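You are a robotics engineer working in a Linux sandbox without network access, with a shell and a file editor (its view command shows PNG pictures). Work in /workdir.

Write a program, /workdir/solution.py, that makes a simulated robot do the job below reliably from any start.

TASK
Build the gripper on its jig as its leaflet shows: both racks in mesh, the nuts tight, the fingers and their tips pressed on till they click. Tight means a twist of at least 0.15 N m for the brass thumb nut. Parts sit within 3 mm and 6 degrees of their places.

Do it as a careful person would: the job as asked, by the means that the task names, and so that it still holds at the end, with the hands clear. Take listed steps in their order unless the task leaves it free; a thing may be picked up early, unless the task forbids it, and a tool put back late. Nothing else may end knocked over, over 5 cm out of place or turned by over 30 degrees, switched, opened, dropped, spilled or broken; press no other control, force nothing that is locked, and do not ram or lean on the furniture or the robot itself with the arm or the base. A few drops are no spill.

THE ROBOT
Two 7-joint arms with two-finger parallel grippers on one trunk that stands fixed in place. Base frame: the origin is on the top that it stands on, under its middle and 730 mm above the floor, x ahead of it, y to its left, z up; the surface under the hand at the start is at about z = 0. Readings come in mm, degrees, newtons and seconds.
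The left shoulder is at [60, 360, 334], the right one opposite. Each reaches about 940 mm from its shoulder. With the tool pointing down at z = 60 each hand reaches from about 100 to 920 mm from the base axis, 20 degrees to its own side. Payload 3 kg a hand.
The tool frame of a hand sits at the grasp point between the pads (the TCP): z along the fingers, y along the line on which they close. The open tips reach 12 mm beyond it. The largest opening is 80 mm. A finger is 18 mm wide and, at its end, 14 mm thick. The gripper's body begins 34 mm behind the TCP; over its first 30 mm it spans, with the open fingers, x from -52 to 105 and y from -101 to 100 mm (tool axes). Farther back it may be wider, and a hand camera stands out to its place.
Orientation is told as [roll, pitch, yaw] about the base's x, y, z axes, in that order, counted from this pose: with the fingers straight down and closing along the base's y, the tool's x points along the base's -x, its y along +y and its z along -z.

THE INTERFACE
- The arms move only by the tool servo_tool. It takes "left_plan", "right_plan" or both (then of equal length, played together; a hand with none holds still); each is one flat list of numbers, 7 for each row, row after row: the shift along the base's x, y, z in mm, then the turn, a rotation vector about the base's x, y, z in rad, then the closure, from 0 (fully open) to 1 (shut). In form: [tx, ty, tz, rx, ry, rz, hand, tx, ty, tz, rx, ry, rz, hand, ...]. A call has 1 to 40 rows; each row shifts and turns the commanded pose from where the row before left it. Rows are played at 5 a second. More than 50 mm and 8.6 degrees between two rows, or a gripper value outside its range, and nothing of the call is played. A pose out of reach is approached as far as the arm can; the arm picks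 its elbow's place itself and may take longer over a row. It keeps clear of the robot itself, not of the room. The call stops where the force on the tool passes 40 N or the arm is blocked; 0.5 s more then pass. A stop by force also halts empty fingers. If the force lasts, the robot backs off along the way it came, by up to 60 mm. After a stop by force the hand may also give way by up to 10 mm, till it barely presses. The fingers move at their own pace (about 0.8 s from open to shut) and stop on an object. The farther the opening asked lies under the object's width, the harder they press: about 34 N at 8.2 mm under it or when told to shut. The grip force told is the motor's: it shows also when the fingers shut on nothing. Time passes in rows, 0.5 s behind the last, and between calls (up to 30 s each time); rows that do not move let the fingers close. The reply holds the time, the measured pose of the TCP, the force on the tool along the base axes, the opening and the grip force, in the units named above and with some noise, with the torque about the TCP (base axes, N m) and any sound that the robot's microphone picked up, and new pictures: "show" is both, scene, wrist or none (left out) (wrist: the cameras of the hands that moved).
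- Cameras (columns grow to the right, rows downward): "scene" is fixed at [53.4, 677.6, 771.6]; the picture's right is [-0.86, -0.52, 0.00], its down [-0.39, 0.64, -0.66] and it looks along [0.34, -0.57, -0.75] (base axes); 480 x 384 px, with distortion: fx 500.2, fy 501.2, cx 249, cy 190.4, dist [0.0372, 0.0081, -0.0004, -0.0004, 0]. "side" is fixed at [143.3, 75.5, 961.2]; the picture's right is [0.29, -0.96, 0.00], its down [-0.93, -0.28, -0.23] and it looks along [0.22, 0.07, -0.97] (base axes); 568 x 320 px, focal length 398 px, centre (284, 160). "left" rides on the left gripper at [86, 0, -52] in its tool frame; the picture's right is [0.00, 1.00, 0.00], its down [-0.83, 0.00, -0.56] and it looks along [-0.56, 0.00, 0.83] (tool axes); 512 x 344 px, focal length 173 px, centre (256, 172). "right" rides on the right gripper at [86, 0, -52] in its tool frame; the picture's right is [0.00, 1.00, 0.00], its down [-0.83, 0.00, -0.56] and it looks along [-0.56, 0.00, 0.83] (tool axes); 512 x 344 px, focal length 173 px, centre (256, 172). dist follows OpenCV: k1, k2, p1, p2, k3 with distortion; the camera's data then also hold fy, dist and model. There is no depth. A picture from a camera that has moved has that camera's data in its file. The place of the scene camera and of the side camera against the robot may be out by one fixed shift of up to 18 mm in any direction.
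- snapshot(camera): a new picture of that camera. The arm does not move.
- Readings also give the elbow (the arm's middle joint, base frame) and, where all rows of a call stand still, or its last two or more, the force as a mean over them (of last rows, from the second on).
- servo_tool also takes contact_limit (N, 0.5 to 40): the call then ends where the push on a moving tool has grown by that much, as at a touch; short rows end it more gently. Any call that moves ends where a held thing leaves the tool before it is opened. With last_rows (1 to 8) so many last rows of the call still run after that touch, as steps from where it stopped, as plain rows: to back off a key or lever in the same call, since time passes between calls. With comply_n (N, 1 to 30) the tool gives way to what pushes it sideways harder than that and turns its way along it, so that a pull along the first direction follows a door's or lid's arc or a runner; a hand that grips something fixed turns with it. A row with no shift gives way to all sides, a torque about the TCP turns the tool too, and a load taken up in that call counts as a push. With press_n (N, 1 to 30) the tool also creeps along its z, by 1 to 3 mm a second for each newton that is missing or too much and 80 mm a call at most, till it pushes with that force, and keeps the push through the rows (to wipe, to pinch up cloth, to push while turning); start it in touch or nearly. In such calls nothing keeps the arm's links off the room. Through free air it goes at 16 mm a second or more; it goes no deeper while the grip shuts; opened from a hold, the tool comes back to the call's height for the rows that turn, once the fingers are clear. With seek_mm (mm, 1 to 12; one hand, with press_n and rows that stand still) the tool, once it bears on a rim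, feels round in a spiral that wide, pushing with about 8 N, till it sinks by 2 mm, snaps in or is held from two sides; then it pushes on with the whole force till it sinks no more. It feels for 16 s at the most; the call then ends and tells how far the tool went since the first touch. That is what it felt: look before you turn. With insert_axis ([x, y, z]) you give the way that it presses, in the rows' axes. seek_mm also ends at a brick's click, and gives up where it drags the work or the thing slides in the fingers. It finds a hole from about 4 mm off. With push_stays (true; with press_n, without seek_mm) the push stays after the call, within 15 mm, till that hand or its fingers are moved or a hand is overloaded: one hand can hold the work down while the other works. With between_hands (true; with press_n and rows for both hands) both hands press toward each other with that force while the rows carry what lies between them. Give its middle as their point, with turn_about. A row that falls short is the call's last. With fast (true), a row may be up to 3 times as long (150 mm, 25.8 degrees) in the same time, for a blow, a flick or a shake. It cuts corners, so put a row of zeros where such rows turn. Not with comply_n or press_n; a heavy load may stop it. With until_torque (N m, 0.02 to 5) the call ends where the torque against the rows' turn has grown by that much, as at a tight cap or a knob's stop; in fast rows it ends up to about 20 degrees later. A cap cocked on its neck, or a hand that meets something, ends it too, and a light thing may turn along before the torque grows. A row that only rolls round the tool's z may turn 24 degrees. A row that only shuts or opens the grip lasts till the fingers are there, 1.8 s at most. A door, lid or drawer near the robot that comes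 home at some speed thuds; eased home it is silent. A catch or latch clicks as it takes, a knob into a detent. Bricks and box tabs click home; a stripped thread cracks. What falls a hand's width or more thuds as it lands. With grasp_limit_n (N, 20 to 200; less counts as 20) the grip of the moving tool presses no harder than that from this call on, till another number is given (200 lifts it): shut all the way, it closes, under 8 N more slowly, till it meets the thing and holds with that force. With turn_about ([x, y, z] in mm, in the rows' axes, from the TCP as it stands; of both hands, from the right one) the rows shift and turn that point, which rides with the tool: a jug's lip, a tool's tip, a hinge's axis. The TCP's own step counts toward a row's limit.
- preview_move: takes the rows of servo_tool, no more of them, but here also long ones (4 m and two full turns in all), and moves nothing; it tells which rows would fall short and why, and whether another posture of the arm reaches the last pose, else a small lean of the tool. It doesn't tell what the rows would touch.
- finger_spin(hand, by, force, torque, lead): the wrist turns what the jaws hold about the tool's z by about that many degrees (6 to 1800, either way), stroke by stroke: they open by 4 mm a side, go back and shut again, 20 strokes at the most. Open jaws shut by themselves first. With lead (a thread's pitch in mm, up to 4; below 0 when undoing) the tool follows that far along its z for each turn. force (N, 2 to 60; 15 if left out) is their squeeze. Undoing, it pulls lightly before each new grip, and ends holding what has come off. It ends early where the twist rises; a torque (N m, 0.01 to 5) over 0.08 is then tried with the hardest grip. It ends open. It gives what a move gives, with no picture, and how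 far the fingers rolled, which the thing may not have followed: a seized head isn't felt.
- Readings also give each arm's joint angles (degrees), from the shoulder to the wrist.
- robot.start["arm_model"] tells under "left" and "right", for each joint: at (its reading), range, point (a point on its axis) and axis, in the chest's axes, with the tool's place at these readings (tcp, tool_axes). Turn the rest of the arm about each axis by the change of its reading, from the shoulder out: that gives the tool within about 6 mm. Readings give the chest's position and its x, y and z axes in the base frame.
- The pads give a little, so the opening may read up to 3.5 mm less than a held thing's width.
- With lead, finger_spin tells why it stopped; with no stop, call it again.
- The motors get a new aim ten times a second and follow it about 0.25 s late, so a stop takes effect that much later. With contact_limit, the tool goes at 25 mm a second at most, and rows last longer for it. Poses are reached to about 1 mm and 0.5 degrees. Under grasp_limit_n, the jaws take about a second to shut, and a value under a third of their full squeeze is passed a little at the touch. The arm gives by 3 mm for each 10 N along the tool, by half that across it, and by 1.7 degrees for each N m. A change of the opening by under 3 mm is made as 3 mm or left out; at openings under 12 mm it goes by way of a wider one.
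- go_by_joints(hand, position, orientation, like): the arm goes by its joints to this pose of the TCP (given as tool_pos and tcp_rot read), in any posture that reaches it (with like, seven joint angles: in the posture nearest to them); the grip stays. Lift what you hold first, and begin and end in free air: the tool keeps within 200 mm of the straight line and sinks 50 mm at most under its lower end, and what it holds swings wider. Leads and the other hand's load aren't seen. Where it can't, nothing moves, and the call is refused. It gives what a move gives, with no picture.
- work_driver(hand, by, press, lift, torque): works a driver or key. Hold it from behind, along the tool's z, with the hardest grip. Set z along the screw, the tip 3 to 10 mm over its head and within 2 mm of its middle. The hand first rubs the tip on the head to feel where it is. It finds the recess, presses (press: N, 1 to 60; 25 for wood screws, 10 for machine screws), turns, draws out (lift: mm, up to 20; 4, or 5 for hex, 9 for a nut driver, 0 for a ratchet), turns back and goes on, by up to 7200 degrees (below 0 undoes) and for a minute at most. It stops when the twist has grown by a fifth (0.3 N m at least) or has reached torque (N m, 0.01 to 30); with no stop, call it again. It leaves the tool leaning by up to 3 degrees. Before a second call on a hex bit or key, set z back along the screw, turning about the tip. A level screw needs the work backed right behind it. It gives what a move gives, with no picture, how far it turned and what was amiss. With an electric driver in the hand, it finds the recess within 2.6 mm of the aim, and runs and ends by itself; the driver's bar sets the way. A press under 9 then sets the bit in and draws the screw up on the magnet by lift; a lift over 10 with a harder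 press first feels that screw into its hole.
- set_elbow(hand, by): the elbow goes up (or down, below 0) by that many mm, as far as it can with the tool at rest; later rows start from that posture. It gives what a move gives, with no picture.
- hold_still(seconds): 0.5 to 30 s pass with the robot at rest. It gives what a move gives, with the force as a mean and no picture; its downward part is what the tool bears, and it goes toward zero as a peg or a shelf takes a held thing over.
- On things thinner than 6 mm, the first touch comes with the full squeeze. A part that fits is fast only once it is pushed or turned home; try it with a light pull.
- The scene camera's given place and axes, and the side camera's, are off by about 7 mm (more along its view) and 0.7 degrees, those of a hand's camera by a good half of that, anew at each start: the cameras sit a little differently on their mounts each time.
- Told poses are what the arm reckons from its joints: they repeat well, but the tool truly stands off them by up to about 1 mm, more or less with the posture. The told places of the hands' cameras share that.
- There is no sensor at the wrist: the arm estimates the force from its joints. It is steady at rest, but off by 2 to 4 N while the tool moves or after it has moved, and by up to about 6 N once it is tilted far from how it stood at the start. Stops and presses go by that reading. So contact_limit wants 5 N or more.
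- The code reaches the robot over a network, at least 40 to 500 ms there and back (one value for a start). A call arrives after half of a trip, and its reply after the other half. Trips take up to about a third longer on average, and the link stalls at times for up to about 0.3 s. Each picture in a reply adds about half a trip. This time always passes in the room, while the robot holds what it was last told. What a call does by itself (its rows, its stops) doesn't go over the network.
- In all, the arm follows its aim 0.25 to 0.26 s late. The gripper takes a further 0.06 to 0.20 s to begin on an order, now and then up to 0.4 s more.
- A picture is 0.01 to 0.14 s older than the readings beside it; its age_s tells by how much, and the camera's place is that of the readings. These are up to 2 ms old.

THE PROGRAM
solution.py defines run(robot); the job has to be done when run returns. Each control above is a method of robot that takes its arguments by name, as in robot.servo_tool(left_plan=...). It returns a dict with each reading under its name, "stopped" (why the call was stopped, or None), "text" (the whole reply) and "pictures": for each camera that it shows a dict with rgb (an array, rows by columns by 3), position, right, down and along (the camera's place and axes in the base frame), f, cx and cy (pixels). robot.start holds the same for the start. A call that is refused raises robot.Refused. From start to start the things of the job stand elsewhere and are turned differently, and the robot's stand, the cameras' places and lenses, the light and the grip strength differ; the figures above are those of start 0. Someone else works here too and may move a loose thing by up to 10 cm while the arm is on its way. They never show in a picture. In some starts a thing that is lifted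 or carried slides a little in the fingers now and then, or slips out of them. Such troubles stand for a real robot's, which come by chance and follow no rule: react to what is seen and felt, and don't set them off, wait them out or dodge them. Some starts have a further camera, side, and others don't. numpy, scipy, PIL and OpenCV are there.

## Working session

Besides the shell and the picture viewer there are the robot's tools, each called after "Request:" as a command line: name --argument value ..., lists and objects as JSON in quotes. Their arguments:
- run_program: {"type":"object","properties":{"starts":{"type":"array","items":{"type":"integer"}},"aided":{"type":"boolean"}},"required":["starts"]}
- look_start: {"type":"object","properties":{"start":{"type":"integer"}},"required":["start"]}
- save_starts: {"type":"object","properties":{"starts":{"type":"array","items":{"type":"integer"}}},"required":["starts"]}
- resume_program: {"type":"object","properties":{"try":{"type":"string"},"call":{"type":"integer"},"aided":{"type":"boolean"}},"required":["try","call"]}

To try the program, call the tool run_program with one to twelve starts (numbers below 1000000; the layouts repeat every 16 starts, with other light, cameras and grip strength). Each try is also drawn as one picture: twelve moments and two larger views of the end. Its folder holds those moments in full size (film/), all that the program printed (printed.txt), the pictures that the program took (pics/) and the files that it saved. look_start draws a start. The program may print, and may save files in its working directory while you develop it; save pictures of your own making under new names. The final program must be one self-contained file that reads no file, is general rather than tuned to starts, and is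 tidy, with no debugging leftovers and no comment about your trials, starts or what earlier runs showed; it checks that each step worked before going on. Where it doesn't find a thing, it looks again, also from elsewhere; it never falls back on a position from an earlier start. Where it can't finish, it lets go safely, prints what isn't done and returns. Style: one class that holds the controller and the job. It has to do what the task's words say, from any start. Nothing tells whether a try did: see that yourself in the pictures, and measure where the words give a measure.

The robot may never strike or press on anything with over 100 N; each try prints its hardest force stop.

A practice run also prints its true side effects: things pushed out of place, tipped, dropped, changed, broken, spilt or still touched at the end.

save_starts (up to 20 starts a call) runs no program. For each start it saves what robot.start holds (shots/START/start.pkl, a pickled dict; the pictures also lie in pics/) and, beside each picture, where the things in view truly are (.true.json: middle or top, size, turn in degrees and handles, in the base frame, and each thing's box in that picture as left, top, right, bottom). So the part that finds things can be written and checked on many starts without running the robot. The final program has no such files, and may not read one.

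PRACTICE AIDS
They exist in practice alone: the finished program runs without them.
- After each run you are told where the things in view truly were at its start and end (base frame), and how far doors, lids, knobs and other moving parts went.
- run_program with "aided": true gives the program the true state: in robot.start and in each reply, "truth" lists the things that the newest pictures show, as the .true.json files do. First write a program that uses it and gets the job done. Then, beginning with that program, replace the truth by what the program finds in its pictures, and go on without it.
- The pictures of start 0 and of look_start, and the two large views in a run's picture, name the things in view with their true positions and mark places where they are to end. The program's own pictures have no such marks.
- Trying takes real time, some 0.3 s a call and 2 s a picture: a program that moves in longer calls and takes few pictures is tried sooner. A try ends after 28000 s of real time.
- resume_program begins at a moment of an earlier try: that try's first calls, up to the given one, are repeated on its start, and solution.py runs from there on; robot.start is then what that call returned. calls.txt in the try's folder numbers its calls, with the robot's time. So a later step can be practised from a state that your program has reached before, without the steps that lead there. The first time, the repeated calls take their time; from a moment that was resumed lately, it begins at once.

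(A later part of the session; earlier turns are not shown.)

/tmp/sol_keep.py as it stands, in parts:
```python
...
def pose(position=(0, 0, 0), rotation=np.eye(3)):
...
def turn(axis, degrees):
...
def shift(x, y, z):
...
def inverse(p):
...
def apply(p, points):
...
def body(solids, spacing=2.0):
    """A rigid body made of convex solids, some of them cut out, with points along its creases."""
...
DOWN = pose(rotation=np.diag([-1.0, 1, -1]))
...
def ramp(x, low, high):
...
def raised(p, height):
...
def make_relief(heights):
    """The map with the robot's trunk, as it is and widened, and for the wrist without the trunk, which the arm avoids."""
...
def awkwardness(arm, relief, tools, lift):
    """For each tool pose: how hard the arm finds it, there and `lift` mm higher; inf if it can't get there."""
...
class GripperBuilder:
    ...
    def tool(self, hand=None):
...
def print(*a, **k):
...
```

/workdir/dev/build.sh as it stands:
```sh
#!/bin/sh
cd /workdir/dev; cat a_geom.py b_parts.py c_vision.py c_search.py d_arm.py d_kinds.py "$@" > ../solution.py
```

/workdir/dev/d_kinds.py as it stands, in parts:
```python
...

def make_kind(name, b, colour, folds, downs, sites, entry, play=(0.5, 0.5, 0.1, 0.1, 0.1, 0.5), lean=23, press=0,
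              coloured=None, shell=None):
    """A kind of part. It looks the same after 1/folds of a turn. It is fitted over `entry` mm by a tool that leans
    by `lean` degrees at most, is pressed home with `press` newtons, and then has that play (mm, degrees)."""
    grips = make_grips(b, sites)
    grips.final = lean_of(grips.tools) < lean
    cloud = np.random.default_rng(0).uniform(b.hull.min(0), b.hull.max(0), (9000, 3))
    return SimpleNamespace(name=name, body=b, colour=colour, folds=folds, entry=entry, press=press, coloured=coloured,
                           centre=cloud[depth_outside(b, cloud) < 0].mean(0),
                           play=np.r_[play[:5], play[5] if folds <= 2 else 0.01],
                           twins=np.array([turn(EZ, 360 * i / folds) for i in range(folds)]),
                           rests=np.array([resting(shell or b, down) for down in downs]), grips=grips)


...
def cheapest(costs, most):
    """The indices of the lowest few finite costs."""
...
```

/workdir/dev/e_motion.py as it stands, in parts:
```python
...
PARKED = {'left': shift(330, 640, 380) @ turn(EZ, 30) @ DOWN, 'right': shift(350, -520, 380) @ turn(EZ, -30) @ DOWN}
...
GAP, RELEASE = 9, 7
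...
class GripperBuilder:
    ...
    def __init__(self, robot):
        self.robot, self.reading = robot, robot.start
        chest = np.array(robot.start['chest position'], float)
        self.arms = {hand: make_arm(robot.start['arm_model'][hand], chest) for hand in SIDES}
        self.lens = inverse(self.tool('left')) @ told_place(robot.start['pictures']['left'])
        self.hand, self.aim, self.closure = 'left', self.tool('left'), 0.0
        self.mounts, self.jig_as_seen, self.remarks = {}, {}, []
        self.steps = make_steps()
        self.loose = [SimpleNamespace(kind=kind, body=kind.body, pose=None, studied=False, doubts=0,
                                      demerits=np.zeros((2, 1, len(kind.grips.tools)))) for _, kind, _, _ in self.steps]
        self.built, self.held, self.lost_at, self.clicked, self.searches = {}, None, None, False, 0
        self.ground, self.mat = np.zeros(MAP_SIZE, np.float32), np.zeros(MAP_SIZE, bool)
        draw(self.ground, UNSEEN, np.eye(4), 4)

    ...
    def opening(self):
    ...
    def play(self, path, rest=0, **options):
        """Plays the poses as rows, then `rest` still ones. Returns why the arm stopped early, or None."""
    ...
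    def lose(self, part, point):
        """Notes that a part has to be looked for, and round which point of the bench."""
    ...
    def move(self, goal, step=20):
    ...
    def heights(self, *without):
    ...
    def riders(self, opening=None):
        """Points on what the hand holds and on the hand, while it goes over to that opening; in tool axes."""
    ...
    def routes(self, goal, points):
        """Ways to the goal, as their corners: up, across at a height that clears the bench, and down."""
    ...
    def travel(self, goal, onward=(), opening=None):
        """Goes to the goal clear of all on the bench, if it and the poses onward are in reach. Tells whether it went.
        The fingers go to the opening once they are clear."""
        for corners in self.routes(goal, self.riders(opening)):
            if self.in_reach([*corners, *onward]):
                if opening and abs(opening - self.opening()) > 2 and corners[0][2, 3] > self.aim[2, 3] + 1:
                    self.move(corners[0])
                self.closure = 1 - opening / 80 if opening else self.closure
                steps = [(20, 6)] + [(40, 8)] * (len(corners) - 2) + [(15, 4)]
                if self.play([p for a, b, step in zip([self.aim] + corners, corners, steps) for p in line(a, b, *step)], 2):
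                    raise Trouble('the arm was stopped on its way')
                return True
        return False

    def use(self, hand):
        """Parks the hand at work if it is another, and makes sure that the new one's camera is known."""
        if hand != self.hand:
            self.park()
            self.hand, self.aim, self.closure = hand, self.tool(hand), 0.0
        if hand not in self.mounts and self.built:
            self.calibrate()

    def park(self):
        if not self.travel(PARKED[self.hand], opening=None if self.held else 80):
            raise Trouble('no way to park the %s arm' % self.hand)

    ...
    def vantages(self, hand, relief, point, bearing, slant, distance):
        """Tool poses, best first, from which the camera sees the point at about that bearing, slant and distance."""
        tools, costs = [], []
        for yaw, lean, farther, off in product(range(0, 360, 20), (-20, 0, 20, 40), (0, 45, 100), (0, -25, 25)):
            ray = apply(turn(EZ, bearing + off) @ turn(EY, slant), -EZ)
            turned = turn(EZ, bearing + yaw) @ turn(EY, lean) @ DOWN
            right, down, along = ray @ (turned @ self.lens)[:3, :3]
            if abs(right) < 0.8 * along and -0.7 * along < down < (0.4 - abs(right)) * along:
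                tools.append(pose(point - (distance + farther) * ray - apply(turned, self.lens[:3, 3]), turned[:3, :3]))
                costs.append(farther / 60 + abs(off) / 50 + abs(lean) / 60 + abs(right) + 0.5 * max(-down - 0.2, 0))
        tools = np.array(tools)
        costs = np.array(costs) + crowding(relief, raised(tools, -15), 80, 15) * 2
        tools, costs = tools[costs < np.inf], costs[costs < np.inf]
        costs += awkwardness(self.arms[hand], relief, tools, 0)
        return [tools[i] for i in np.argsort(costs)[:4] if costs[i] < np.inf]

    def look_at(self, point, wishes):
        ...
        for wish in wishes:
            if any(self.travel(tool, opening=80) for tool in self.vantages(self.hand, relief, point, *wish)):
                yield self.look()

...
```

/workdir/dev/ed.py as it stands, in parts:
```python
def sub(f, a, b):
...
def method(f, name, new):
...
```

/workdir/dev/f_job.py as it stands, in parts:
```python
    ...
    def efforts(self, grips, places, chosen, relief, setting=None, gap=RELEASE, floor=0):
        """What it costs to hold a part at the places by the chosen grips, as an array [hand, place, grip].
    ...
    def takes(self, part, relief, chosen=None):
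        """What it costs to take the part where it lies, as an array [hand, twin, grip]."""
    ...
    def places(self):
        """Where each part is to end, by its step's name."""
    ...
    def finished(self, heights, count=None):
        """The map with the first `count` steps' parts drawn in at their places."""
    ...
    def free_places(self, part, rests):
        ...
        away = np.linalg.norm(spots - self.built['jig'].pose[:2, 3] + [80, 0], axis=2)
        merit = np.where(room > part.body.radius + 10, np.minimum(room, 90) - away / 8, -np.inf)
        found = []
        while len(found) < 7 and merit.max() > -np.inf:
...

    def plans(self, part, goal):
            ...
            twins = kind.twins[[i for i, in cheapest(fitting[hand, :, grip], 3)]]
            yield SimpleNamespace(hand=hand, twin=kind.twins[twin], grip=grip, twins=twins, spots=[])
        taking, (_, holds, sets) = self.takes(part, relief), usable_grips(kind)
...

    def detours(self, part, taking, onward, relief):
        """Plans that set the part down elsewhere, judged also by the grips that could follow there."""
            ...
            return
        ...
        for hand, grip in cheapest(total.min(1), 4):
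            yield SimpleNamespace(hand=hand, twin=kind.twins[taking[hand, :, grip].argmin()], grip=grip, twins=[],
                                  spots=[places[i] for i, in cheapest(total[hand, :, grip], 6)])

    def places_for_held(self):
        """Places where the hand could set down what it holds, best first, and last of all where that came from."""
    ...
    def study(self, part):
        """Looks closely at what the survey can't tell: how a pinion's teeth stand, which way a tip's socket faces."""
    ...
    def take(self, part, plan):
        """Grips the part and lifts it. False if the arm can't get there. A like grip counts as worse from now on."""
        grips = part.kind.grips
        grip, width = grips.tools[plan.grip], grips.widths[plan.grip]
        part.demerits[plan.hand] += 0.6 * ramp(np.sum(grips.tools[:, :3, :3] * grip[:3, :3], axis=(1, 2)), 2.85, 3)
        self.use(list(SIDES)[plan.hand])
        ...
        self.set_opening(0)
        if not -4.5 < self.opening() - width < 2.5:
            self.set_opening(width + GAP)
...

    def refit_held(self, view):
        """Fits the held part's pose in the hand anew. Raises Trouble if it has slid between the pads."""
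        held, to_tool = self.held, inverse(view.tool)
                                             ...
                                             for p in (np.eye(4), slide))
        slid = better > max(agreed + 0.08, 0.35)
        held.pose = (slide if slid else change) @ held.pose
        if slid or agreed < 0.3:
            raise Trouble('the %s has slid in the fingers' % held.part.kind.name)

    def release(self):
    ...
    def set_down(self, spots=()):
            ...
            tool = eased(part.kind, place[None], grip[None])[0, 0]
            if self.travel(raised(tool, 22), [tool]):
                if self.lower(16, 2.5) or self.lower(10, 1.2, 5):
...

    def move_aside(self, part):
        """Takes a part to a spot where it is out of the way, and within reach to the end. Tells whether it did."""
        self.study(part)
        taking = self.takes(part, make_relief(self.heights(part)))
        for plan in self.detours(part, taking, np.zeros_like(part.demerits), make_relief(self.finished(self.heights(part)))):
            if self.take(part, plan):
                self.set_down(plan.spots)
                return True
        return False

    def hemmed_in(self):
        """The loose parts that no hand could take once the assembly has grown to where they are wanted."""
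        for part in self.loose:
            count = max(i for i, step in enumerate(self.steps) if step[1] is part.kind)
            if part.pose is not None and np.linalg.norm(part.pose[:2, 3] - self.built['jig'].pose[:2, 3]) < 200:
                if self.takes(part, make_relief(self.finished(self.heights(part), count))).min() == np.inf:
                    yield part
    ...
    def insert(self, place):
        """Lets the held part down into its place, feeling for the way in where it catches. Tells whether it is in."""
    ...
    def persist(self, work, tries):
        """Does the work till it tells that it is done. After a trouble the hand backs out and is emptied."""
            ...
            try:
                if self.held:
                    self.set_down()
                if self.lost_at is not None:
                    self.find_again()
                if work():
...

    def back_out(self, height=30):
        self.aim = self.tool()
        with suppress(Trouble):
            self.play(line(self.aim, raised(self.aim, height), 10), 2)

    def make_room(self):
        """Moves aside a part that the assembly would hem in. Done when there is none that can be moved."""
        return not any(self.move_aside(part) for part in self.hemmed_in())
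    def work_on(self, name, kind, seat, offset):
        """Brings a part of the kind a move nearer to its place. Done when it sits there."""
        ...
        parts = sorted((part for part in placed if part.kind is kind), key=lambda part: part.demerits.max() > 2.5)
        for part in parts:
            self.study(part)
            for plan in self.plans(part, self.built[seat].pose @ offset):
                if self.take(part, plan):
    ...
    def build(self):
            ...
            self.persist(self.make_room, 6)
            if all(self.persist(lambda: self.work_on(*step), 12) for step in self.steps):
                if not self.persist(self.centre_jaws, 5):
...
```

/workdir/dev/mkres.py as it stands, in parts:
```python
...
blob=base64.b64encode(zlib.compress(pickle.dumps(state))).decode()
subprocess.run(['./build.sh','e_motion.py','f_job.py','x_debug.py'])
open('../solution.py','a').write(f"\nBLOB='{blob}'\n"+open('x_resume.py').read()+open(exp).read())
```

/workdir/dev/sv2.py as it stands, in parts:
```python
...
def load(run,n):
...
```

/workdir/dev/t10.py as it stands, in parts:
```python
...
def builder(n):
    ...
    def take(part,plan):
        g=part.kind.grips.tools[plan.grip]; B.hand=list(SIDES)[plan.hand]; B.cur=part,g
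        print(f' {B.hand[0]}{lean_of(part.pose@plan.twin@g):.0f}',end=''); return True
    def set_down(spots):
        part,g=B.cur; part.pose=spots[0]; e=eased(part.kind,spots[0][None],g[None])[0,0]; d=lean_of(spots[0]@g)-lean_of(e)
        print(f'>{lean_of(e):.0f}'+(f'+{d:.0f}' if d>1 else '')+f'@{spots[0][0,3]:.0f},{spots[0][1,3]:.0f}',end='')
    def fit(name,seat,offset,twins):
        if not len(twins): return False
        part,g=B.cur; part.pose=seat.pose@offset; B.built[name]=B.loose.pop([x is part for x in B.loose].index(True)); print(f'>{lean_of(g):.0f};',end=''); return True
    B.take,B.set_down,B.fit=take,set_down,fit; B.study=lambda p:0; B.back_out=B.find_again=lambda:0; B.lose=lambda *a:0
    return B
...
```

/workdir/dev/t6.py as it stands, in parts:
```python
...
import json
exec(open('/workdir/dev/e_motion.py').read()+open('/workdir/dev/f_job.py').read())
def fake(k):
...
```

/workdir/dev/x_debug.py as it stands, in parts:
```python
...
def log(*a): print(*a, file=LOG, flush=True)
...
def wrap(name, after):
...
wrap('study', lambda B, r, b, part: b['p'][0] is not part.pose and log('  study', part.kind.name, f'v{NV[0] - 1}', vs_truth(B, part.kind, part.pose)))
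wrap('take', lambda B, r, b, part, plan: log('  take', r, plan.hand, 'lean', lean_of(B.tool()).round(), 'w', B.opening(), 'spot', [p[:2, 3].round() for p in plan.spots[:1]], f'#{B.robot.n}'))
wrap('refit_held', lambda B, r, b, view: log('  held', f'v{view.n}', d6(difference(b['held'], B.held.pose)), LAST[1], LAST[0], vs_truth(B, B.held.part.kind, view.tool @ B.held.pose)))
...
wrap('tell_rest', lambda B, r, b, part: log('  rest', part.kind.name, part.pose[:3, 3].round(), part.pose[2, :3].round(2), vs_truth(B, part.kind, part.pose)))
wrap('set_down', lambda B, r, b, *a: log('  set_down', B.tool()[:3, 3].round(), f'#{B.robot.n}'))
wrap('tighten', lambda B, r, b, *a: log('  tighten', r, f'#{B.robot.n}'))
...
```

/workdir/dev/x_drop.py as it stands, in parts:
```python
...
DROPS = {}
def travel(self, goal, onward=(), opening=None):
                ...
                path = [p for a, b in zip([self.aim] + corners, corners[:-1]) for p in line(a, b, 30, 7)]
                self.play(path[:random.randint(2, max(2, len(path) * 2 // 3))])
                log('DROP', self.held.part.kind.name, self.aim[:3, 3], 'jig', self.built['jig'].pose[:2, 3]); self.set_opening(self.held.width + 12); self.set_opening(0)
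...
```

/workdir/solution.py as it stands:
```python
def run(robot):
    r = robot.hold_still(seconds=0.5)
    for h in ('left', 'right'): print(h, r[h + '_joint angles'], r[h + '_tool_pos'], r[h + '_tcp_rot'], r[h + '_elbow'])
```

View /workdir/runs/022_start51/film.png

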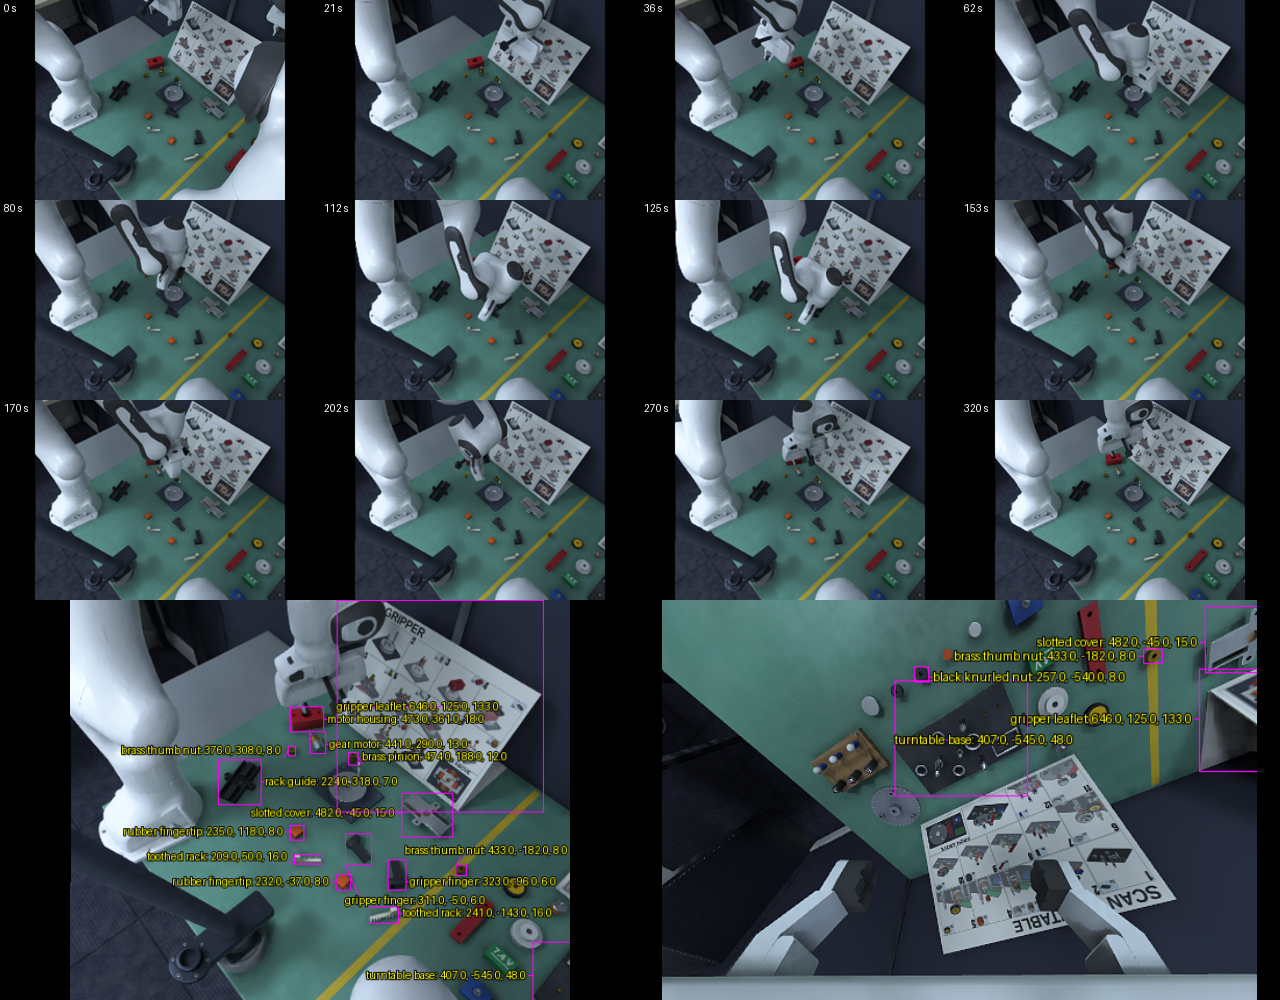

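```bash
cd /workdir; cp /tmp/sol_keep.py solution.py; grep -n -vE "preview|sink|assembly|held" runs/022_start52/log.txt | cut -c1-240 | sed -n 24,48p; sed -n 108,126p runs/022_start52/log.txt | cut -c1-200; cd dev; python - <<'E'
from sv2 import *
for n in range(62,74):
    v=load('022_start52',n); print(n,v.tool[:3,3],Rotation.from_matrix((v.tool@inverse(DOWN))[:3,:3]).as_euler('xyz',degrees=True))
E
```

```text
42:DROP guide [120.4 202.8  51.6] jig [346.5  75.3]
43:PRINT Trying again: the guide slipped out of the fingers. v45 agreed 0.84
69:  rest guide [137. 178.   1.] [ 0. -0.  1.] est-true [-0.7  0.7  0.7] yaw 101.5/-78.0 tilt 0.0/0
70:find_again missing [] v53 #270
83:  take False 1 lean 20.0 w 79.8 spot [] #282
86:  refit guide v55 [ 0.2 -0.3  0.2  0.  -0.   0. ] 0.86 est-true [-0.5  0.4  1. ] yaw 101.5/-78.0 tilt 0.0/0
87:  take True 1 lean 7.0 w 46.3 spot [] #300
97:  confirm v59 [-0.  -0.1  0.1  0.   0.   0.2] 0.86 est-true [-0.6  0.1  0.7] yaw 90.1/-90.0 tilt 0.2/0
98:DONE guide #320 t=549.9 cpu=41
99:  refit pinion v60 [-0.1  0.2  0.1  0.  -0.  -0. ] 0.89 est-true [0.4 1.  1. ] yaw 15.0/149.0 tilt 0.0/0
100:  study pinion v60 est-true [0.4 1.  1. ] yaw 5.3/149.0 tilt 0.0/0
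101:  refit pinion v62 [-0.8 -0.7 -0.1  0.  -0.  -0. ] 0.81 est-true [-0.4  0.3  0.8] yaw 5.3/149.0 tilt 0.0/0
102:  take True 1 lean 0.0 w 12.7 spot [] #339
103:DROP pinion [303.9 153.4 123.9] jig [346.6  75.1]
104:PRINT Trying again: the pinion slipped out of the fingers. v62 agreed 0.81
105:  rest pinion [307. 277.  13.] [-0.9  0.2 -0.2] est-true [-0.1 -0.1 -0.2] yaw 37.3/174.0 tilt 103.3/106
106:find_again missing [] v70 #369
107:  refit pinion v71 [ 0.4  0.1 -0.2  0.  -0.  -1.2] 0.8 est-true [ 0.1  0.  -0.4] yaw 36.0/174.0 tilt 103.3/106
108:  study pinion v71 est-true [ 0.1  0.  -0.4] yaw 36.0/174.0 tilt 103.3/106
109:  refit pinion v73 [-0.8 -0.5  0.3  0.  -0.   1.5] 0.73 est-true [-0.4 -0.5 -0.1] yaw 37.5/174.0 tilt 103.3/106
110:  take True 1 lean 7.0 w 21.8 spot [array([148., 225.])] #385
111:   #392 z 42.3 F [1.3, 0.1, 0.3] w 29.9 | right hand out of reach, approached as far as the arm can: row 3 (row 3: the arm would meet the other arm; short by 9.0 mm and 0.0 degrees)
112:  set_down [155. 220.  42.] #392
129:  take False 1 lean 7.0 w 29.9 spot [array([157., 217.])] #408
146:  take False 1 lean 7.0 w 29.9 spot [array([157., 217.])] #424
  study pinion v71 est-true [ 0.1  0.  -0.4] yaw 36.0/174.0 tilt 103.3/106
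  refit pinion v73 [-0.8 -0.5  0.3  0.  -0.   1.5] 0.73 est-true [-0.4 -0.5 -0.1] yaw 37.5/174.0 tilt 103.3/106
  take True 1 lean 7.0 w 21.8 spot [array([148., 225.])] #385
   #392 z 42.3 F [1.3, 0.1, 0.3] w 29.9 | right hand out of reach, approached as far as the arm can: row 3 (row 3: the arm would meet the other arm; short by 9.0 mm and 0.0 degrees)
  set_down [155. 220.  42.] #392
   #393 preview right hand would fall short: row 1, 2, 3, 4, 5, 6, 7, 8, 9, 10, 11, 12, 13 (row 1: the arm would meet the othe
   #394 preview right hand would fall short: row 1, 2, 3, 4, 5, 6, 7, 8, 9, 10, 11, 12, 13 (row 1: the arm would meet the othe
   #395 preview right hand would fall short: row 1, 2, 3, 4, 5, 6, 7, 8, 9, 10, 11, 12, 13 (row 1: the arm would meet the othe
   #396 preview right hand would fall short: row 1, 2, 3, 4, 5, 6, 7, 8, 9, 10, 11, 12, 13 (row 1: the arm would meet the othe
   #397 preview right hand would fall short: row 1, 2, 3, 4, 5, 6, 7, 8, 9, 10, 11, 12 (row 1: the arm would meet the other ar
   #398 preview right hand would fall short: row 1, 2, 3, 4, 5, 6, 7, 8, 9, 10, 11, 12 (row 1: the arm would meet the other ar
   #399 preview right hand would fall short: row 1, 2, 3, 4, 5, 6, 7, 8, 9, 10, 11, 12 (row 1: the arm would meet the other ar
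   #400 preview right hand would fall short: row 1, 2, 3, 4, 5, 6, 7, 8, 9, 10, 11, 12 (row 1: the arm would meet the other ar
   #401 preview right hand would fall short: row 1, 2, 3, 4, 5, 6, 7, 8, 9, 10, 11, 12, 13 (row 1: the arm would meet the othe
   #402 preview right hand would fall short: row 1, 2, 3, 4, 5, 6, 7, 8, 9, 10, 11, 12, 13 (row 1: the arm would meet the othe
   #403 preview right hand would fall short: row 1, 2, 3, 4, 5, 6, 7, 8, 9, 10, 11, 12, 13 (row 1: the arm would meet the othe
   #404 preview right hand would fall short: row 1, 2, 3, 4, 5, 6, 7, 8, 9, 10, 11, 12, 13 (row 1: the arm would meet the othe
   #405 preview right hand would fall short: row 1, 2, 3, 4, 5, 6, 7, 8, 9, 10, 11, 12, 13 (row 1: the arm would meet the othe
   #406 preview right hand would fall short: row 1, 2, 3, 4, 5, 6, 7, 8, 9, 10, 11, 12, 13 (row 1: the arm would meet the othe
62 [309.6 244.1  52.8] [-0.1 -0.1 41.2]
63 [366.8 152.5 208.2] [ 0.3 -0.2  0.1]
64 [303.8 114.  164.5] [-0.   0.1 90.1]
65 [273.9 198.4 164.6] [  -0.1    0.  -109.9]
66 [256.7 152.  135. ] [-0.1  0.   0. ]
67 [290.5 265.5  55. ] [-0.1  0.   0. ]
68 [305.4 252.2  55.1] [ 0.1 -0.2 90.1]
69 [270.4 272.7  87.4] [   0.2  -20.1 -109.8]
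70 [242.8 266.1  93.5] [   0.1   -0.1 -179.8]
71 [260.5 191.9  86.9] [   0.     0.1 -119.8]
72 [296.6 322.7  86.4] [ 6.8  1.5 78.9]
73 [306.8 269.6  48. ] [ 6.9  1.7 79. ]
```

View /workdir/runs/022_start52/film.png

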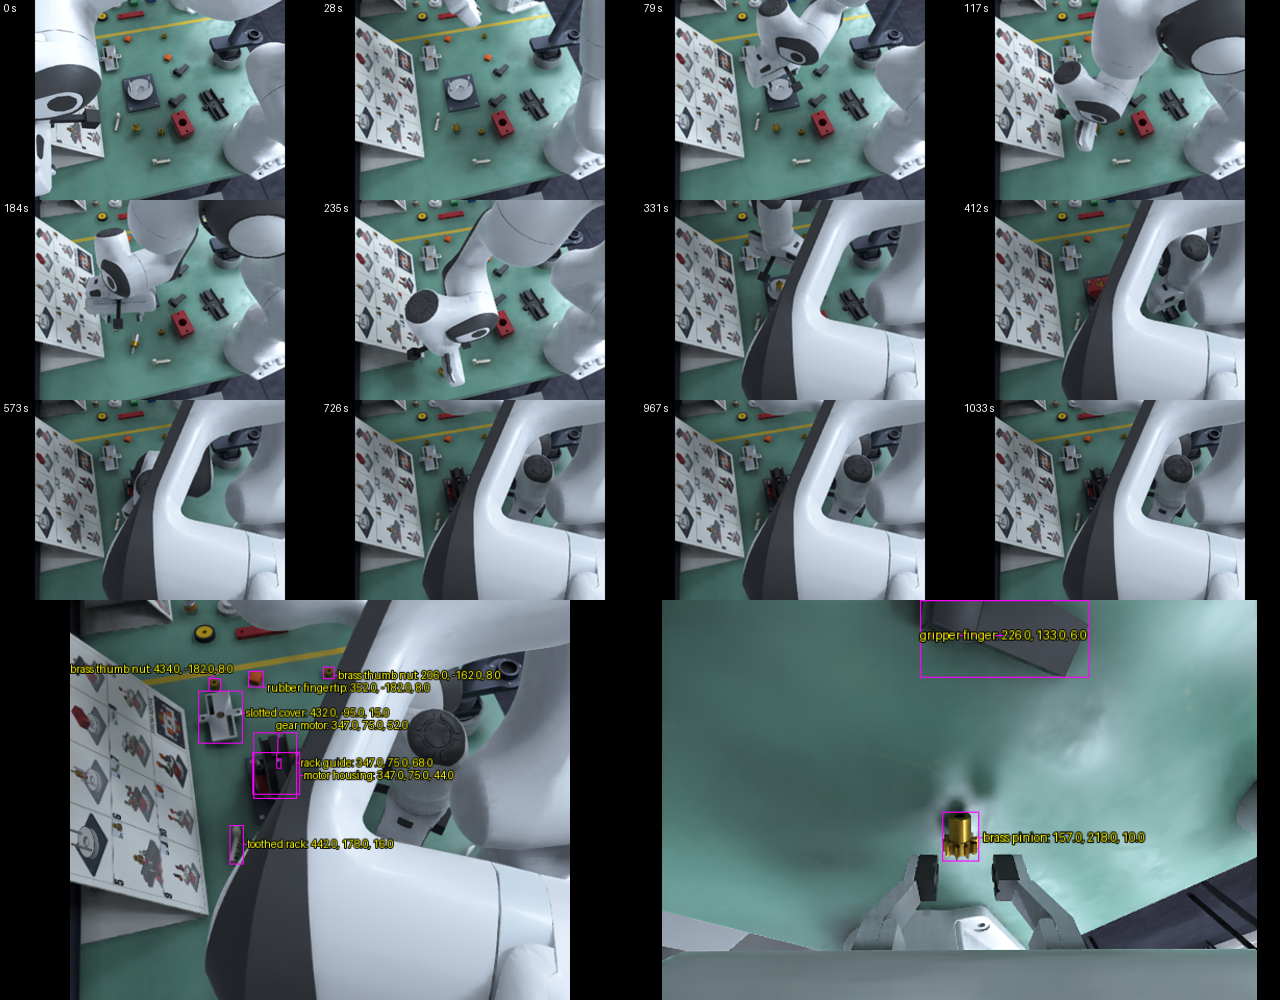

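```bash
cd /workdir/dev; cat > /tmp/e2.py <<'E'
import sys; sys.path.insert(0,'/workdir/dev')
from ed import *
f='e_motion.py'
sub(f,"self.mounts, self.jig_as_seen, self.remarks = {}, {}, []","self.mounts, self.jig_as_seen, self.remarks, self.trail = {}, {}, [], []")
sub(f,"""                self.closure = 1 - opening / 80 if opening else self.closure
""","""                self.closure = 1 - opening / 80 if opening else self.closure
                self.trail = self.trail[-12:] + corners[:-1]
""")
sub(f,"self.hand, self.aim, self.closure = hand, self.tool(hand), 0.0","self.hand, self.aim, self.closure, self.trail = hand, self.tool(hand), 0.0, []")
sub(f,"""    def park(self):
""","""    def free_arm(self):
        \"\"\"Goes back the way it came for as long as the arm has no way to its parking place.\"\"\"
        while self.trail and not any(map(self.in_reach, self.routes(PARKED[self.hand], self.riders()))):
            self.move(self.trail.pop())

    def park(self):
        self.free_arm()
""")
sub(f,"costs += awkwardness(self.arms[hand], relief, tools, 0)","costs += 3 * awkwardness(self.arms[hand], relief, tools, 0)")
sub(f,"if any(self.travel(tool, opening=80) for tool","if any(self.travel(tool, [raised(tool, 50)], 80) for tool")
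f='f_job.py'
sub(f,"""        merit = np.where(room > part.body.radius + 10, np.minimum(room, 90) - away / 8, -np.inf)
""","""        cramped = ramp(np.linalg.norm(np.abs(spots) - np.abs(self.arms['left'].points[0, :2]), axis=2), 260, 160)
        merit = np.where(room > part.body.radius + 10, np.minimum(room, 90) - away / 8 - 50 * cramped, -np.inf)
""")
sub(f,"yield SimpleNamespace(hand=hand, twin=kind.twins[twin], grip=grip, twins=twins, spots=[])","yield make_plan(hand, kind.twins[twin], grips, grip, twins=twins)")
sub(f,"""            yield SimpleNamespace(hand=hand, twin=kind.twins[taking[hand, :, grip].argmin()], grip=grip, twins=[],
                                  spots=[places[i] for i, in cheapest(total[hand, :, grip], 6)])
""","""            yield make_plan(hand, kind.twins[taking[hand, :, grip].argmin()], grips, grip,
                            spots=[places[i] for i, in cheapest(total[hand, :, grip], 6)])

    def rough_plans(self, part):
        \"\"\"Plans that only get a part out of a corner: they grip it at any angle, and it turns between the pads.\"\"\"
        grips = rough_grips(part.kind, part.pose)
        costs = self.efforts(grips, part.pose[None], grips.widths < 80 - GAP, make_relief(self.heights(part)), gap=GAP)
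        for hand, _, grip in cheapest(costs + np.random.default_rng(part.doubts).random(costs.shape), 6):
            yield make_plan(hand, np.eye(4), grips, grip, rough=True)
""")
sub(f,"""        grips = part.kind.grips
        grip, width = grips.tools[plan.grip], grips.widths[plan.grip]
""","""        grips, grip, width = part.kind.grips, plan.grip, plan.width
""")
sub(f,"""        if not -4.5 < self.opening() - width < 2.5:""","""        if not (4 if plan.rough else width - 4.5) < self.opening() < width + 2.5:""")
sub(f,"""        slid = better > max(agreed + 0.08, 0.35)
        held.pose = (slide if slid else change) @ held.pose
        if slid or agreed < 0.3:
""","""        slid = better > max(agreed + 0.08, 0.35)
        held.pose = (slide if slid else change) @ held.pose
        firm = better > 0.6 and apply(held.pose, held.part.body.hull)[:, 2].min() < 3
        if not firm if slid else agreed < 0.3:
""")
sub(f,"Raises Trouble if it has slid between the pads.","Raises Trouble if it has slid too far, or can't be made out.")
sub(f,"if self.travel(raised(tool, 22), [tool]):","if self.travel(raised(tool, 22), [tool, raised(tool, 70)]):")
method(f,'move_aside','''
    def move_aside(self, part):
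        """Takes a part to a spot where it is out of the way, and within reach to the end. Tells whether it did."""
        with suppress(Trouble):
            self.study(part)
        if part.pose is None:
            return True
        taking, relief = self.takes(part, make_relief(self.heights(part))), make_relief(self.finished(self.heights(part)))
        for plan in chain(self.detours(part, taking, np.zeros_like(part.demerits), relief), self.rough_plans(part)):
            if self.take(part, plan):
                self.set_down(plan.spots)
                if plan.rough:
                    self.lose(part, part.pose[:3, 3])
                return True
        return False
''')
sub(f,"""        with suppress(Trouble):
            self.study(part)
        if part.pose is None:
            return True
""","""        self.study(part)
""")
sub(f,"""        for part in parts:
            self.lose(part, part.pose[:3, 3])
""","""        if any(self.move_aside(part) for part in parts):
            return False
        for part in parts:
            self.lose(part, part.pose[:3, 3])
""")
sub(f,"""            try:
                if self.held:
                    self.set_down()
""","""            try:
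                self.free_arm()
                if self.held:
                    self.set_down()
""")
sub(f,"self.work_on(*step), 12)","self.work_on(*step), 15)")
f='d_kinds.py'
sub(f,"def make_kind(",'''def rough_grips(kind, p):
    """Grips from above across the middle of a part that lies at p, at any angle."""
    hull, tools, widths = apply(p, kind.body.hull), [], []
    tips = np.r_[apply(p, kind.centre)[:2], max(hull[:, 2].min() + 3, hull[:, 2].max() - 25)]
    for yaw, lean in product(range(0, 360, 10), (0, -15, 15, 30)):
        tool = raised(pose(tips) @ turn(EZ, yaw) @ turn(EY, lean) @ DOWN @ shift(0, 0, -12), abs(lean) / 6)
        across = apply(inverse(tool), hull)[:, 1]
        tools.append(inverse(p) @ tool @ shift(0, (across.min() + across.max()) / 2, 0)), widths.append(np.ptp(across))
    return SimpleNamespace(tools=np.array(tools), widths=np.array(widths), costs=np.array(widths) / 20)


def make_plan(hand, twin, grips, index, twins=(), spots=(), rough=False):
    """Which hand takes a part by which grip, and then fits it as one of the twins or sets it down at one of the spots."""
    return SimpleNamespace(hand=hand, twin=twin, grip=grips.tools[index], width=grips.widths[index],
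                           twins=twins, spots=spots, rough=rough)


def make_kind(''')
sub('t10.py',"g=part.kind.grips.tools[plan.grip];","g=plan.grip;")
sub('t10.py',"def set_down(spots):\n        part,g=B.cur;","def set_down(spots):\n        part,g=B.cur\n        if not len(spots): B.held=SimpleNamespace(part=part,pose=inverse(g),width=40,source=part.pose); part.pose=None; spots=[next(B.places_for_held())]; B.held=None; print('R',end='')\n        part,g=B.cur;")
sub('t10.py',"B.back_out=B.find_again=","B.back_out=B.free_arm=B.find_again=")
sub('x_debug.py',"wrap('set_down'","wrap('free_arm', lambda B, r, b: abs(B.reading[B.hand + '_joint angles'][4]) > 90 and log('  FLIPPED', B.reading[B.hand + '_joint angles']))\nwrap('set_down'")
sub('x_debug.py',"log('  take', r, plan.hand,","r and log('  take', r, plan.hand, 'ROUGH' * plan.rough,")
E
python /tmp/e2.py; cat > u4.py <<'E'
from t10 import *
B=builder(5); pl=B.places()
for s in STEPS[:5]: p=B.loose.pop(0); p.pose=pl[s[0]]; B.built[s[0]]=p
part=B.loose[0]; k=part.kind
for r in (1,2):
  for xy,yaw in (((484,166),152),((484,166),60),((470,80),20),((330,60),45),((397,215),100)):
    B=builder(5)
    for s in STEPS[:5]: p=B.loose.pop(0); p.pose=pl[s[0]]; B.built[s[0]]=p
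    part=B.loose[0]; rest=k.rests[r]; part.pose=shift(*xy,0)@turn(EZ,yaw)@shift(*-apply(rest,k.body.middle)[:2],0)@rest
    print(r,xy,end=' '); print(B.persist(lambda:B.work_on(*STEPS[5]),4),flush=True)
E
python u4.py
```

```text
1 (484, 166)  l15R>15@303,-23 l23>60+8@151,-69 l23>23;True
1 (484, 166)  l15R>15@443,283 l8>8@305,-15 l23>60+8@151,-69 l23>23;True
1 (470, 80)  l30R>30@305,-15 l23>60+8@151,-69 l23>23;True
1 (330, 60)  r30R>30@247,191 r23>60+8@119,107 r23>23;True
1 (397, 215)  l30R>30@327,-37 l0>0@305,-31 l30>60@151,-69 l23>23;True
2 (484, 166)  l15R>15@335,-23 l6>6@451,269 l29>60+7@319,-23 l15>15;True
2 (484, 166)  l15R>15@335,-23 l6>6@451,269 l29>60+7@319,-23 l15>15;True
2 (470, 80)  l31>23+7@135,-69 l29>60+7@319,-23 l15>15;True
2 (330, 60)  l23>16+7@151,-53 l29>60+7@319,-23 l15>15;True
2 (397, 215)  l23>16+7@459,267 l29>60+7@319,-23 l15>15;True
```

```bash
cd /workdir/dev; python - <<'E'
from ed import *
sub('x_drop.py',"                self.play(path[:random.randint(2, max(2, len(path) * 2 // 3))])","                far = [i for i, p in enumerate(path) if np.linalg.norm(p[:2, 3] - self.built['jig'].pose[:2, 3]) > 100]\n                if not far: DROPS[self.held.part.kind.name] = 1; break\n                self.play(path[:random.choice(far) + 1])")
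sub('x_debug.py',"wrap('set_down'","wrap('lose', lambda B, r, b, part, point: log('  lose', part.kind.name, point.round(), 'from jig', (point - B.built['jig'].pose[:3, 3])[:2].round()))\nwrap('set_down'")
E
./build.sh e_motion.py f_job.py x_debug.py x_drop.py; cat > ../rep.sh <<'E'
#!/bin/sh
# rep.sh RUNPREFIX : troubles of each run
for d in /workdir/runs/$1*; do echo "== $(basename $d) done $(grep -c ^DONE $d/log.txt) $(grep ^DONE $d/log.txt | tail -1 | grep -o 't=.*')"; grep -E "^(PRINT|DROP |Traceback|  lose|  rest|  FLIP|.*Error)|passed its limit|heard: pop|ROUGH|out of reach" $d/log.txt | sed 's/PRINT Trying again://; s/agreed//; s/  */ /g' | cut -c1-${W:-130} | uniq | head -${N:-16}; done
E
chmod +x ../rep.sh
```

```text
(no output)
```

Request:
run_program --starts '[51,52,53,54]' --aided true

```text
start 51: the program ran to its end; ended at 2350 s after 1280 calls; force stops 0; side effects: none; picture: runs/024_start51/film.png
truly, at the start (base frame, mm): gear motor middle [441.0, 263.0, 32.0], turned 42.0 degrees; motor housing middle [464.0, 335.0, 18.0], turned 68.0 degrees; rack guide middle [224.0, 318.0, 7.0], turned -157.0 degrees; brass pinion middle [474.0, 188.0, 12.0], turned -123.0 degrees; slotted cover middle [482.0, -45.0, 15.0], turned -90.0 degrees; toothed rack middle [209.0, 50.0, 16.0], turned -41.0 degrees; toothed rack middle [241.0, -143.0, 16.0], turned 152.0 degrees; brass thumb nut middle [376.0, 308.0, 8.0], turned -80.0 degrees; gripper finger middle [323.0, -96.0, 6.0], turned 53.0 degrees; rubber fingertip middle [235.0, 118.0, 8.0], turned 90.0 degrees; brass thumb nut middle [433.0, -182.0, 8.0], turned 68.0 degrees; gripper finger middle [328.0, 60.0, 6.0], turned -67.0 degrees; rubber fingertip middle [232.0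, -37.0, 8.0], turned -83.0 degrees; gripper leaflet middle [646.0, 125.0, 133.0], turned -90.0 degrees; idler wheel middle [487.0, -280.0, 6.0], turned -90.0 degrees; can motor middle [507.0, -360.0, 20.0], turned -90.0 degrees
truly, at the end (base frame, mm): gear motor middle [397.0, 125.0, 52.0], turned 12.0 degrees; motor housing middle [396.0, 124.0, 43.0], turned -90.0 degrees; rack guide middle [397.0, 125.0, 68.0], turned -89.0 degrees; brass pinion middle [397.0, 125.0, 77.0], turned -164.0 degrees; slotted cover middle [396.0, 125.0, 78.0], turned -89.0 degrees; toothed rack middle [383.0, 140.0, 81.0], turned -89.0 degrees; toothed rack middle [411.0, 109.0, 81.0], turned 91.0 degrees; brass thumb nut middle [364.0, 125.0, 89.0], turned 29.0 degrees; gripper finger middle [401.0, 88.0, 115.0], turned 91.0 degrees; rubber fingertip middle [396.0, 156.0, 142.0], turned 91.0 degrees; brass thumb nut middle [430.0, 125.0, 89.0], turned 68.0 degrees; gripper finger middle [390.0, 161.0, 116.0], turned -89.0 degrees; rubber fingertip middle [393.0, 93.0, 141.0], turned -89.0 degrees; turntable base middle [407.0, -545.0, 48.0], turned -90.0 degrees; black knurled nut middle [257.0, -540.0, 8.0], turned -90.0 degrees; drive roller middle [257.0, -485.0, 7.0], turned -90.0 degrees
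Trying again: a housing is not where it was.
Trying again: the pinion slipped out of the fingers.
Trying again: the rack slipped out of the fingers.
Trying again: the cover slipped out of the fingers.
Trying again: the nut slipped out of the fingers.
Trying again: a nut is not where it was.
Trying again: a finger is not where it was.
The gripper is built.

start 52: the program ran to its end; ended at 2296 s after 1290 calls; force stops 1, the hardest at 40 N; side effects: none; picture: runs/024_start52/film.png
truly, at the start (base frame, mm): gear motor middle [386.0, 220.0, 32.0], turned 108.0 degrees; motor housing middle [237.0, 236.0, 18.0], turned -170.0 degrees; rack guide middle [109.0, 181.0, 7.0], turned -76.0 degrees; brass pinion middle [309.0, 244.0, 12.0], turned 149.0 degrees; slotted cover middle [432.0, -95.0, 15.0], turned -90.0 degrees; toothed rack middle [331.0, 337.0, 16.0], turned 176.0 degrees; toothed rack middle [442.0, 178.0, 16.0], turned 70.0 degrees; brass thumb nut middle [206.0, -162.0, 8.0], turned 157.0 degrees; gripper finger middle [226.0, 133.0, 6.0], turned -145.0 degrees; rubber fingertip middle [352.0, -182.0, 8.0], turned -32.0 degrees; brass thumb nut middle [434.0, -182.0, 8.0], turned 24.0 degrees; gripper finger middle [181.0, 11.0, 6.0], turned -139.0 degrees; rubber fingertip middle [217.0, -53.0, 8.0], turned 142.0 degrees; gripper leaflet middle [596.0, 75.0, 133.0], turned -90.0 degrees; idler wheel middle [437.0, -330.0, 6.0], turned -90.0 degrees
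truly, at the end (base frame, mm): gear motor middle [347.0, 75.0, 52.0], turned 99.0 degrees; motor housing middle [346.0, 75.0, 44.0], turned -89.0 degrees; rack guide middle [346.0, 75.0, 68.0], turned -90.0 degrees; brass pinion middle [347.0, 75.0, 77.0], turned -20.0 degrees; slotted cover middle [346.0, 74.0, 78.0], turned -90.0 degrees; toothed rack middle [333.0, 91.0, 81.0], turned -89.0 degrees; toothed rack middle [360.0, 59.0, 81.0], turned 90.0 degrees; brass thumb nut middle [314.0, 75.0, 89.0], turned -113.0 degrees; gripper finger middle [350.0, 39.0, 115.0], turned 90.0 degrees; rubber fingertip middle [351.0, 107.0, 141.0], turned 90.0 degrees; brass thumb nut middle [380.0, 75.0, 89.0], turned 37.0 degrees; gripper finger middle [343.0, 111.0, 115.0], turned -89.0 degrees; rubber fingertip middle [342.0, 43.0, 141.0], turned -90.0 degrees; turntable base middle [357.0, -595.0, 48.0], turned -90.0 degrees; turntable leaflet middle [596.0, -595.0, 133.0], turned -90.0 degrees; drum wheel middle [372.0, -400.0, 11.0], turned -90.0 degrees
Trying again: the motor slipped out of the fingers.
Trying again: the guide slipped out of the fingers.
Trying again: the pinion slipped out of the fingers.
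Trying again: a pinion is not where it was.
Trying again: the nut slipped out of the fingers.
Trying again: a finger is not where it was.
The gripper is built.

start 53: the program ran to its end; ended at 1732 s after 1201 calls; force stops 0; side effects: none; picture: runs/024_start53/film.png
truly, at the start (base frame, mm): gear motor middle [362.0, 255.0, 32.0], turned 136.0 degrees; motor housing middle [502.0, 408.0, 18.0], turned 63.0 degrees; rack guide middle [221.0, 247.0, 7.0], turned 162.0 degrees; brass pinion middle [95.0, 48.0, 12.0], turned -18.0 degrees; slotted cover middle [482.0, -45.0, 15.0], turned -90.0 degrees; toothed rack middle [484.0, 164.0, 16.0], turned 33.0 degrees; toothed rack middle [90.0, -22.0, 16.0], turned -174.0 degrees; brass thumb nut middle [225.0, -8.0, 8.0], turned 53.0 degrees; gripper finger middle [309.0, -189.0, 6.0], turned -15.0 degrees; rubber fingertip middle [205.0, 49.0, 8.0], turned -129.0 degrees; brass thumb nut middle [397.0, 358.0, 8.0], turned -144.0 degrees; gripper finger middle [394.0, -119.0, 6.0], turned -91.0 degrees; rubber fingertip middle [301.0, 86.0, 8.0], turned 153.0 degrees; gripper leaflet middle [646.0, 125.0, 133.0], turned -90.0 degrees; idler wheel middle [487.0, -280.0, 6.0], turned -90.0 degrees
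truly, at the end (base frame, mm): gear motor middle [397.0, 125.0, 52.0], turned 25.0 degrees; motor housing middle [396.0, 124.0, 43.0], turned 90.0 degrees; rack guide middle [397.0, 125.0, 68.0], turned -89.0 degrees; brass pinion middle [397.0, 125.0, 77.0], turned -98.0 degrees; slotted cover middle [396.0, 125.0, 78.0], turned -89.0 degrees; toothed rack middle [411.0, 108.0, 81.0], turned 91.0 degrees; toothed rack middle [383.0, 141.0, 81.0], turned -89.0 degrees; brass thumb nut middle [430.0, 125.0, 89.0], turned 32.0 degrees; gripper finger middle [390.0, 161.0, 116.0], turned -90.0 degrees; rubber fingertip middle [396.0, 157.0, 142.0], turned 90.0 degrees; brass thumb nut middle [364.0, 125.0, 89.0], turned 66.0 degrees; gripper finger middle [401.0, 88.0, 115.0], turned 91.0 degrees; rubber fingertip middle [393.0, 92.0, 141.0], turned -90.0 degrees; turntable base middle [407.0, -545.0, 48.0], turned -90.0 degrees; black knurled nut middle [257.0, -540.0, 8.0], turned -90.0 degrees; drive roller middle [257.0, -485.0, 7.0], turned -90.0 degrees
Trying again: the motor slipped out of the fingers.
Trying again: a motor is not where it was.
Trying again: the arm was stopped on its way.
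Trying again: the guide lies otherwise than thought.
Trying again: the guide slipped out of the fingers.
Trying again: the finger slipped out of the fingers.
Trying again: a finger is not where it was.
The gripper is built.

start 54: the program ran to its end; ended at 3331 s after 2395 calls; force stops 1, the hardest at 42 N; side effects: none; picture: runs/024_start54/film.png
truly, at the start (base frame, mm): gear motor middle [141.0, 240.0, 32.0], turned 67.0 degrees; motor housing middle [378.0, 382.0, 18.0], turned -101.0 degrees; rack guide middle [365.0, 265.0, 7.0], turned 37.0 degrees; brass pinion middle [284.0, 160.0, 12.0], turned 88.0 degrees; slotted cover middle [388.0, -80.0, 3.0], turned -76.0 degrees; toothed rack middle [210.0, 313.0, 16.0], turned -169.0 degrees; toothed rack middle [393.0, 32.0, 16.0], turned 138.0 degrees; brass thumb nut middle [290.0, 42.0, 8.0], turned -117.0 degrees; gripper finger middle [467.0, 168.0, 9.0], turned 133.0 degrees; rubber fingertip middle [246.0, -67.0, 8.0], turned 121.0 degrees; brass thumb nut middle [230.0, -113.0, 8.0], turned 32.0 degrees; gripper finger middle [141.0, 93.0, 6.0], turned 47.0 degrees; rubber fingertip middle [493.0, -181.0, 8.0], turned -124.0 degrees; gripper leaflet middle [643.0, 144.0, 133.0], turned -90.0 degrees; idler wheel middle [487.0, -280.0, 6.0], turned -90.0 degrees; can motor middle [507.0, -360.0, 20.0], turned -90.0 degrees
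truly, at the end (base frame, mm): gear motor middle [397.0, 124.0, 52.0], turned -55.0 degrees; motor housing middle [397.0, 125.0, 44.0], turned -90.0 degrees; rack guide middle [397.0, 125.0, 68.0], turned -91.0 degrees; brass pinion middle [397.0, 124.0, 77.0], turned -159.0 degrees; slotted cover middle [398.0, 124.0, 78.0], turned -90.0 degrees; toothed rack middle [411.0, 127.0, 81.0], turned 90.0 degrees; toothed rack middle [385.0, 121.0, 81.0], turned -90.0 degrees; brass thumb nut middle [430.0, 125.0, 89.0], turned -159.0 degrees; gripper finger middle [394.0, 141.0, 115.0], turned -90.0 degrees; rubber fingertip middle [394.0, 111.0, 141.0], turned -90.0 degrees; brass thumb nut middle [364.0, 125.0, 89.0], turned -120.0 degrees; gripper finger middle [401.0, 107.0, 116.0], turned 90.0 degrees; rubber fingertip middle [202.0, 154.0, 8.0], turned 157.0 degrees; turntable base middle [407.0, -545.0, 48.0], turned -90.0 degrees; black knurled nut middle [257.0, -540.0, 8.0], turned -90.0 degrees; drive roller middle [257.0, -485.0, 7.0], turned -90.0 degrees
Trying again: the motor slipped out of the fingers.
Trying again: the rack slipped out of the fingers.
Trying again: the housing slipped out of the fingers.
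Trying again: the nut slipped out of the fingers.
Trying again: a nut is not where it was.
Trying again: the tip lies otherwise than thought.
Trying again: a tip is not where it was.
Trying again: the tip slipped out of the fingers.
Trying again: the tip has slid in the fingers.
Trying again: a tip is not where it was.
Trying again: the tip slipped out of the fingers.
Trying again: the tip slipped out of the fingers.
Not done: the second tip isn't fitted.
```

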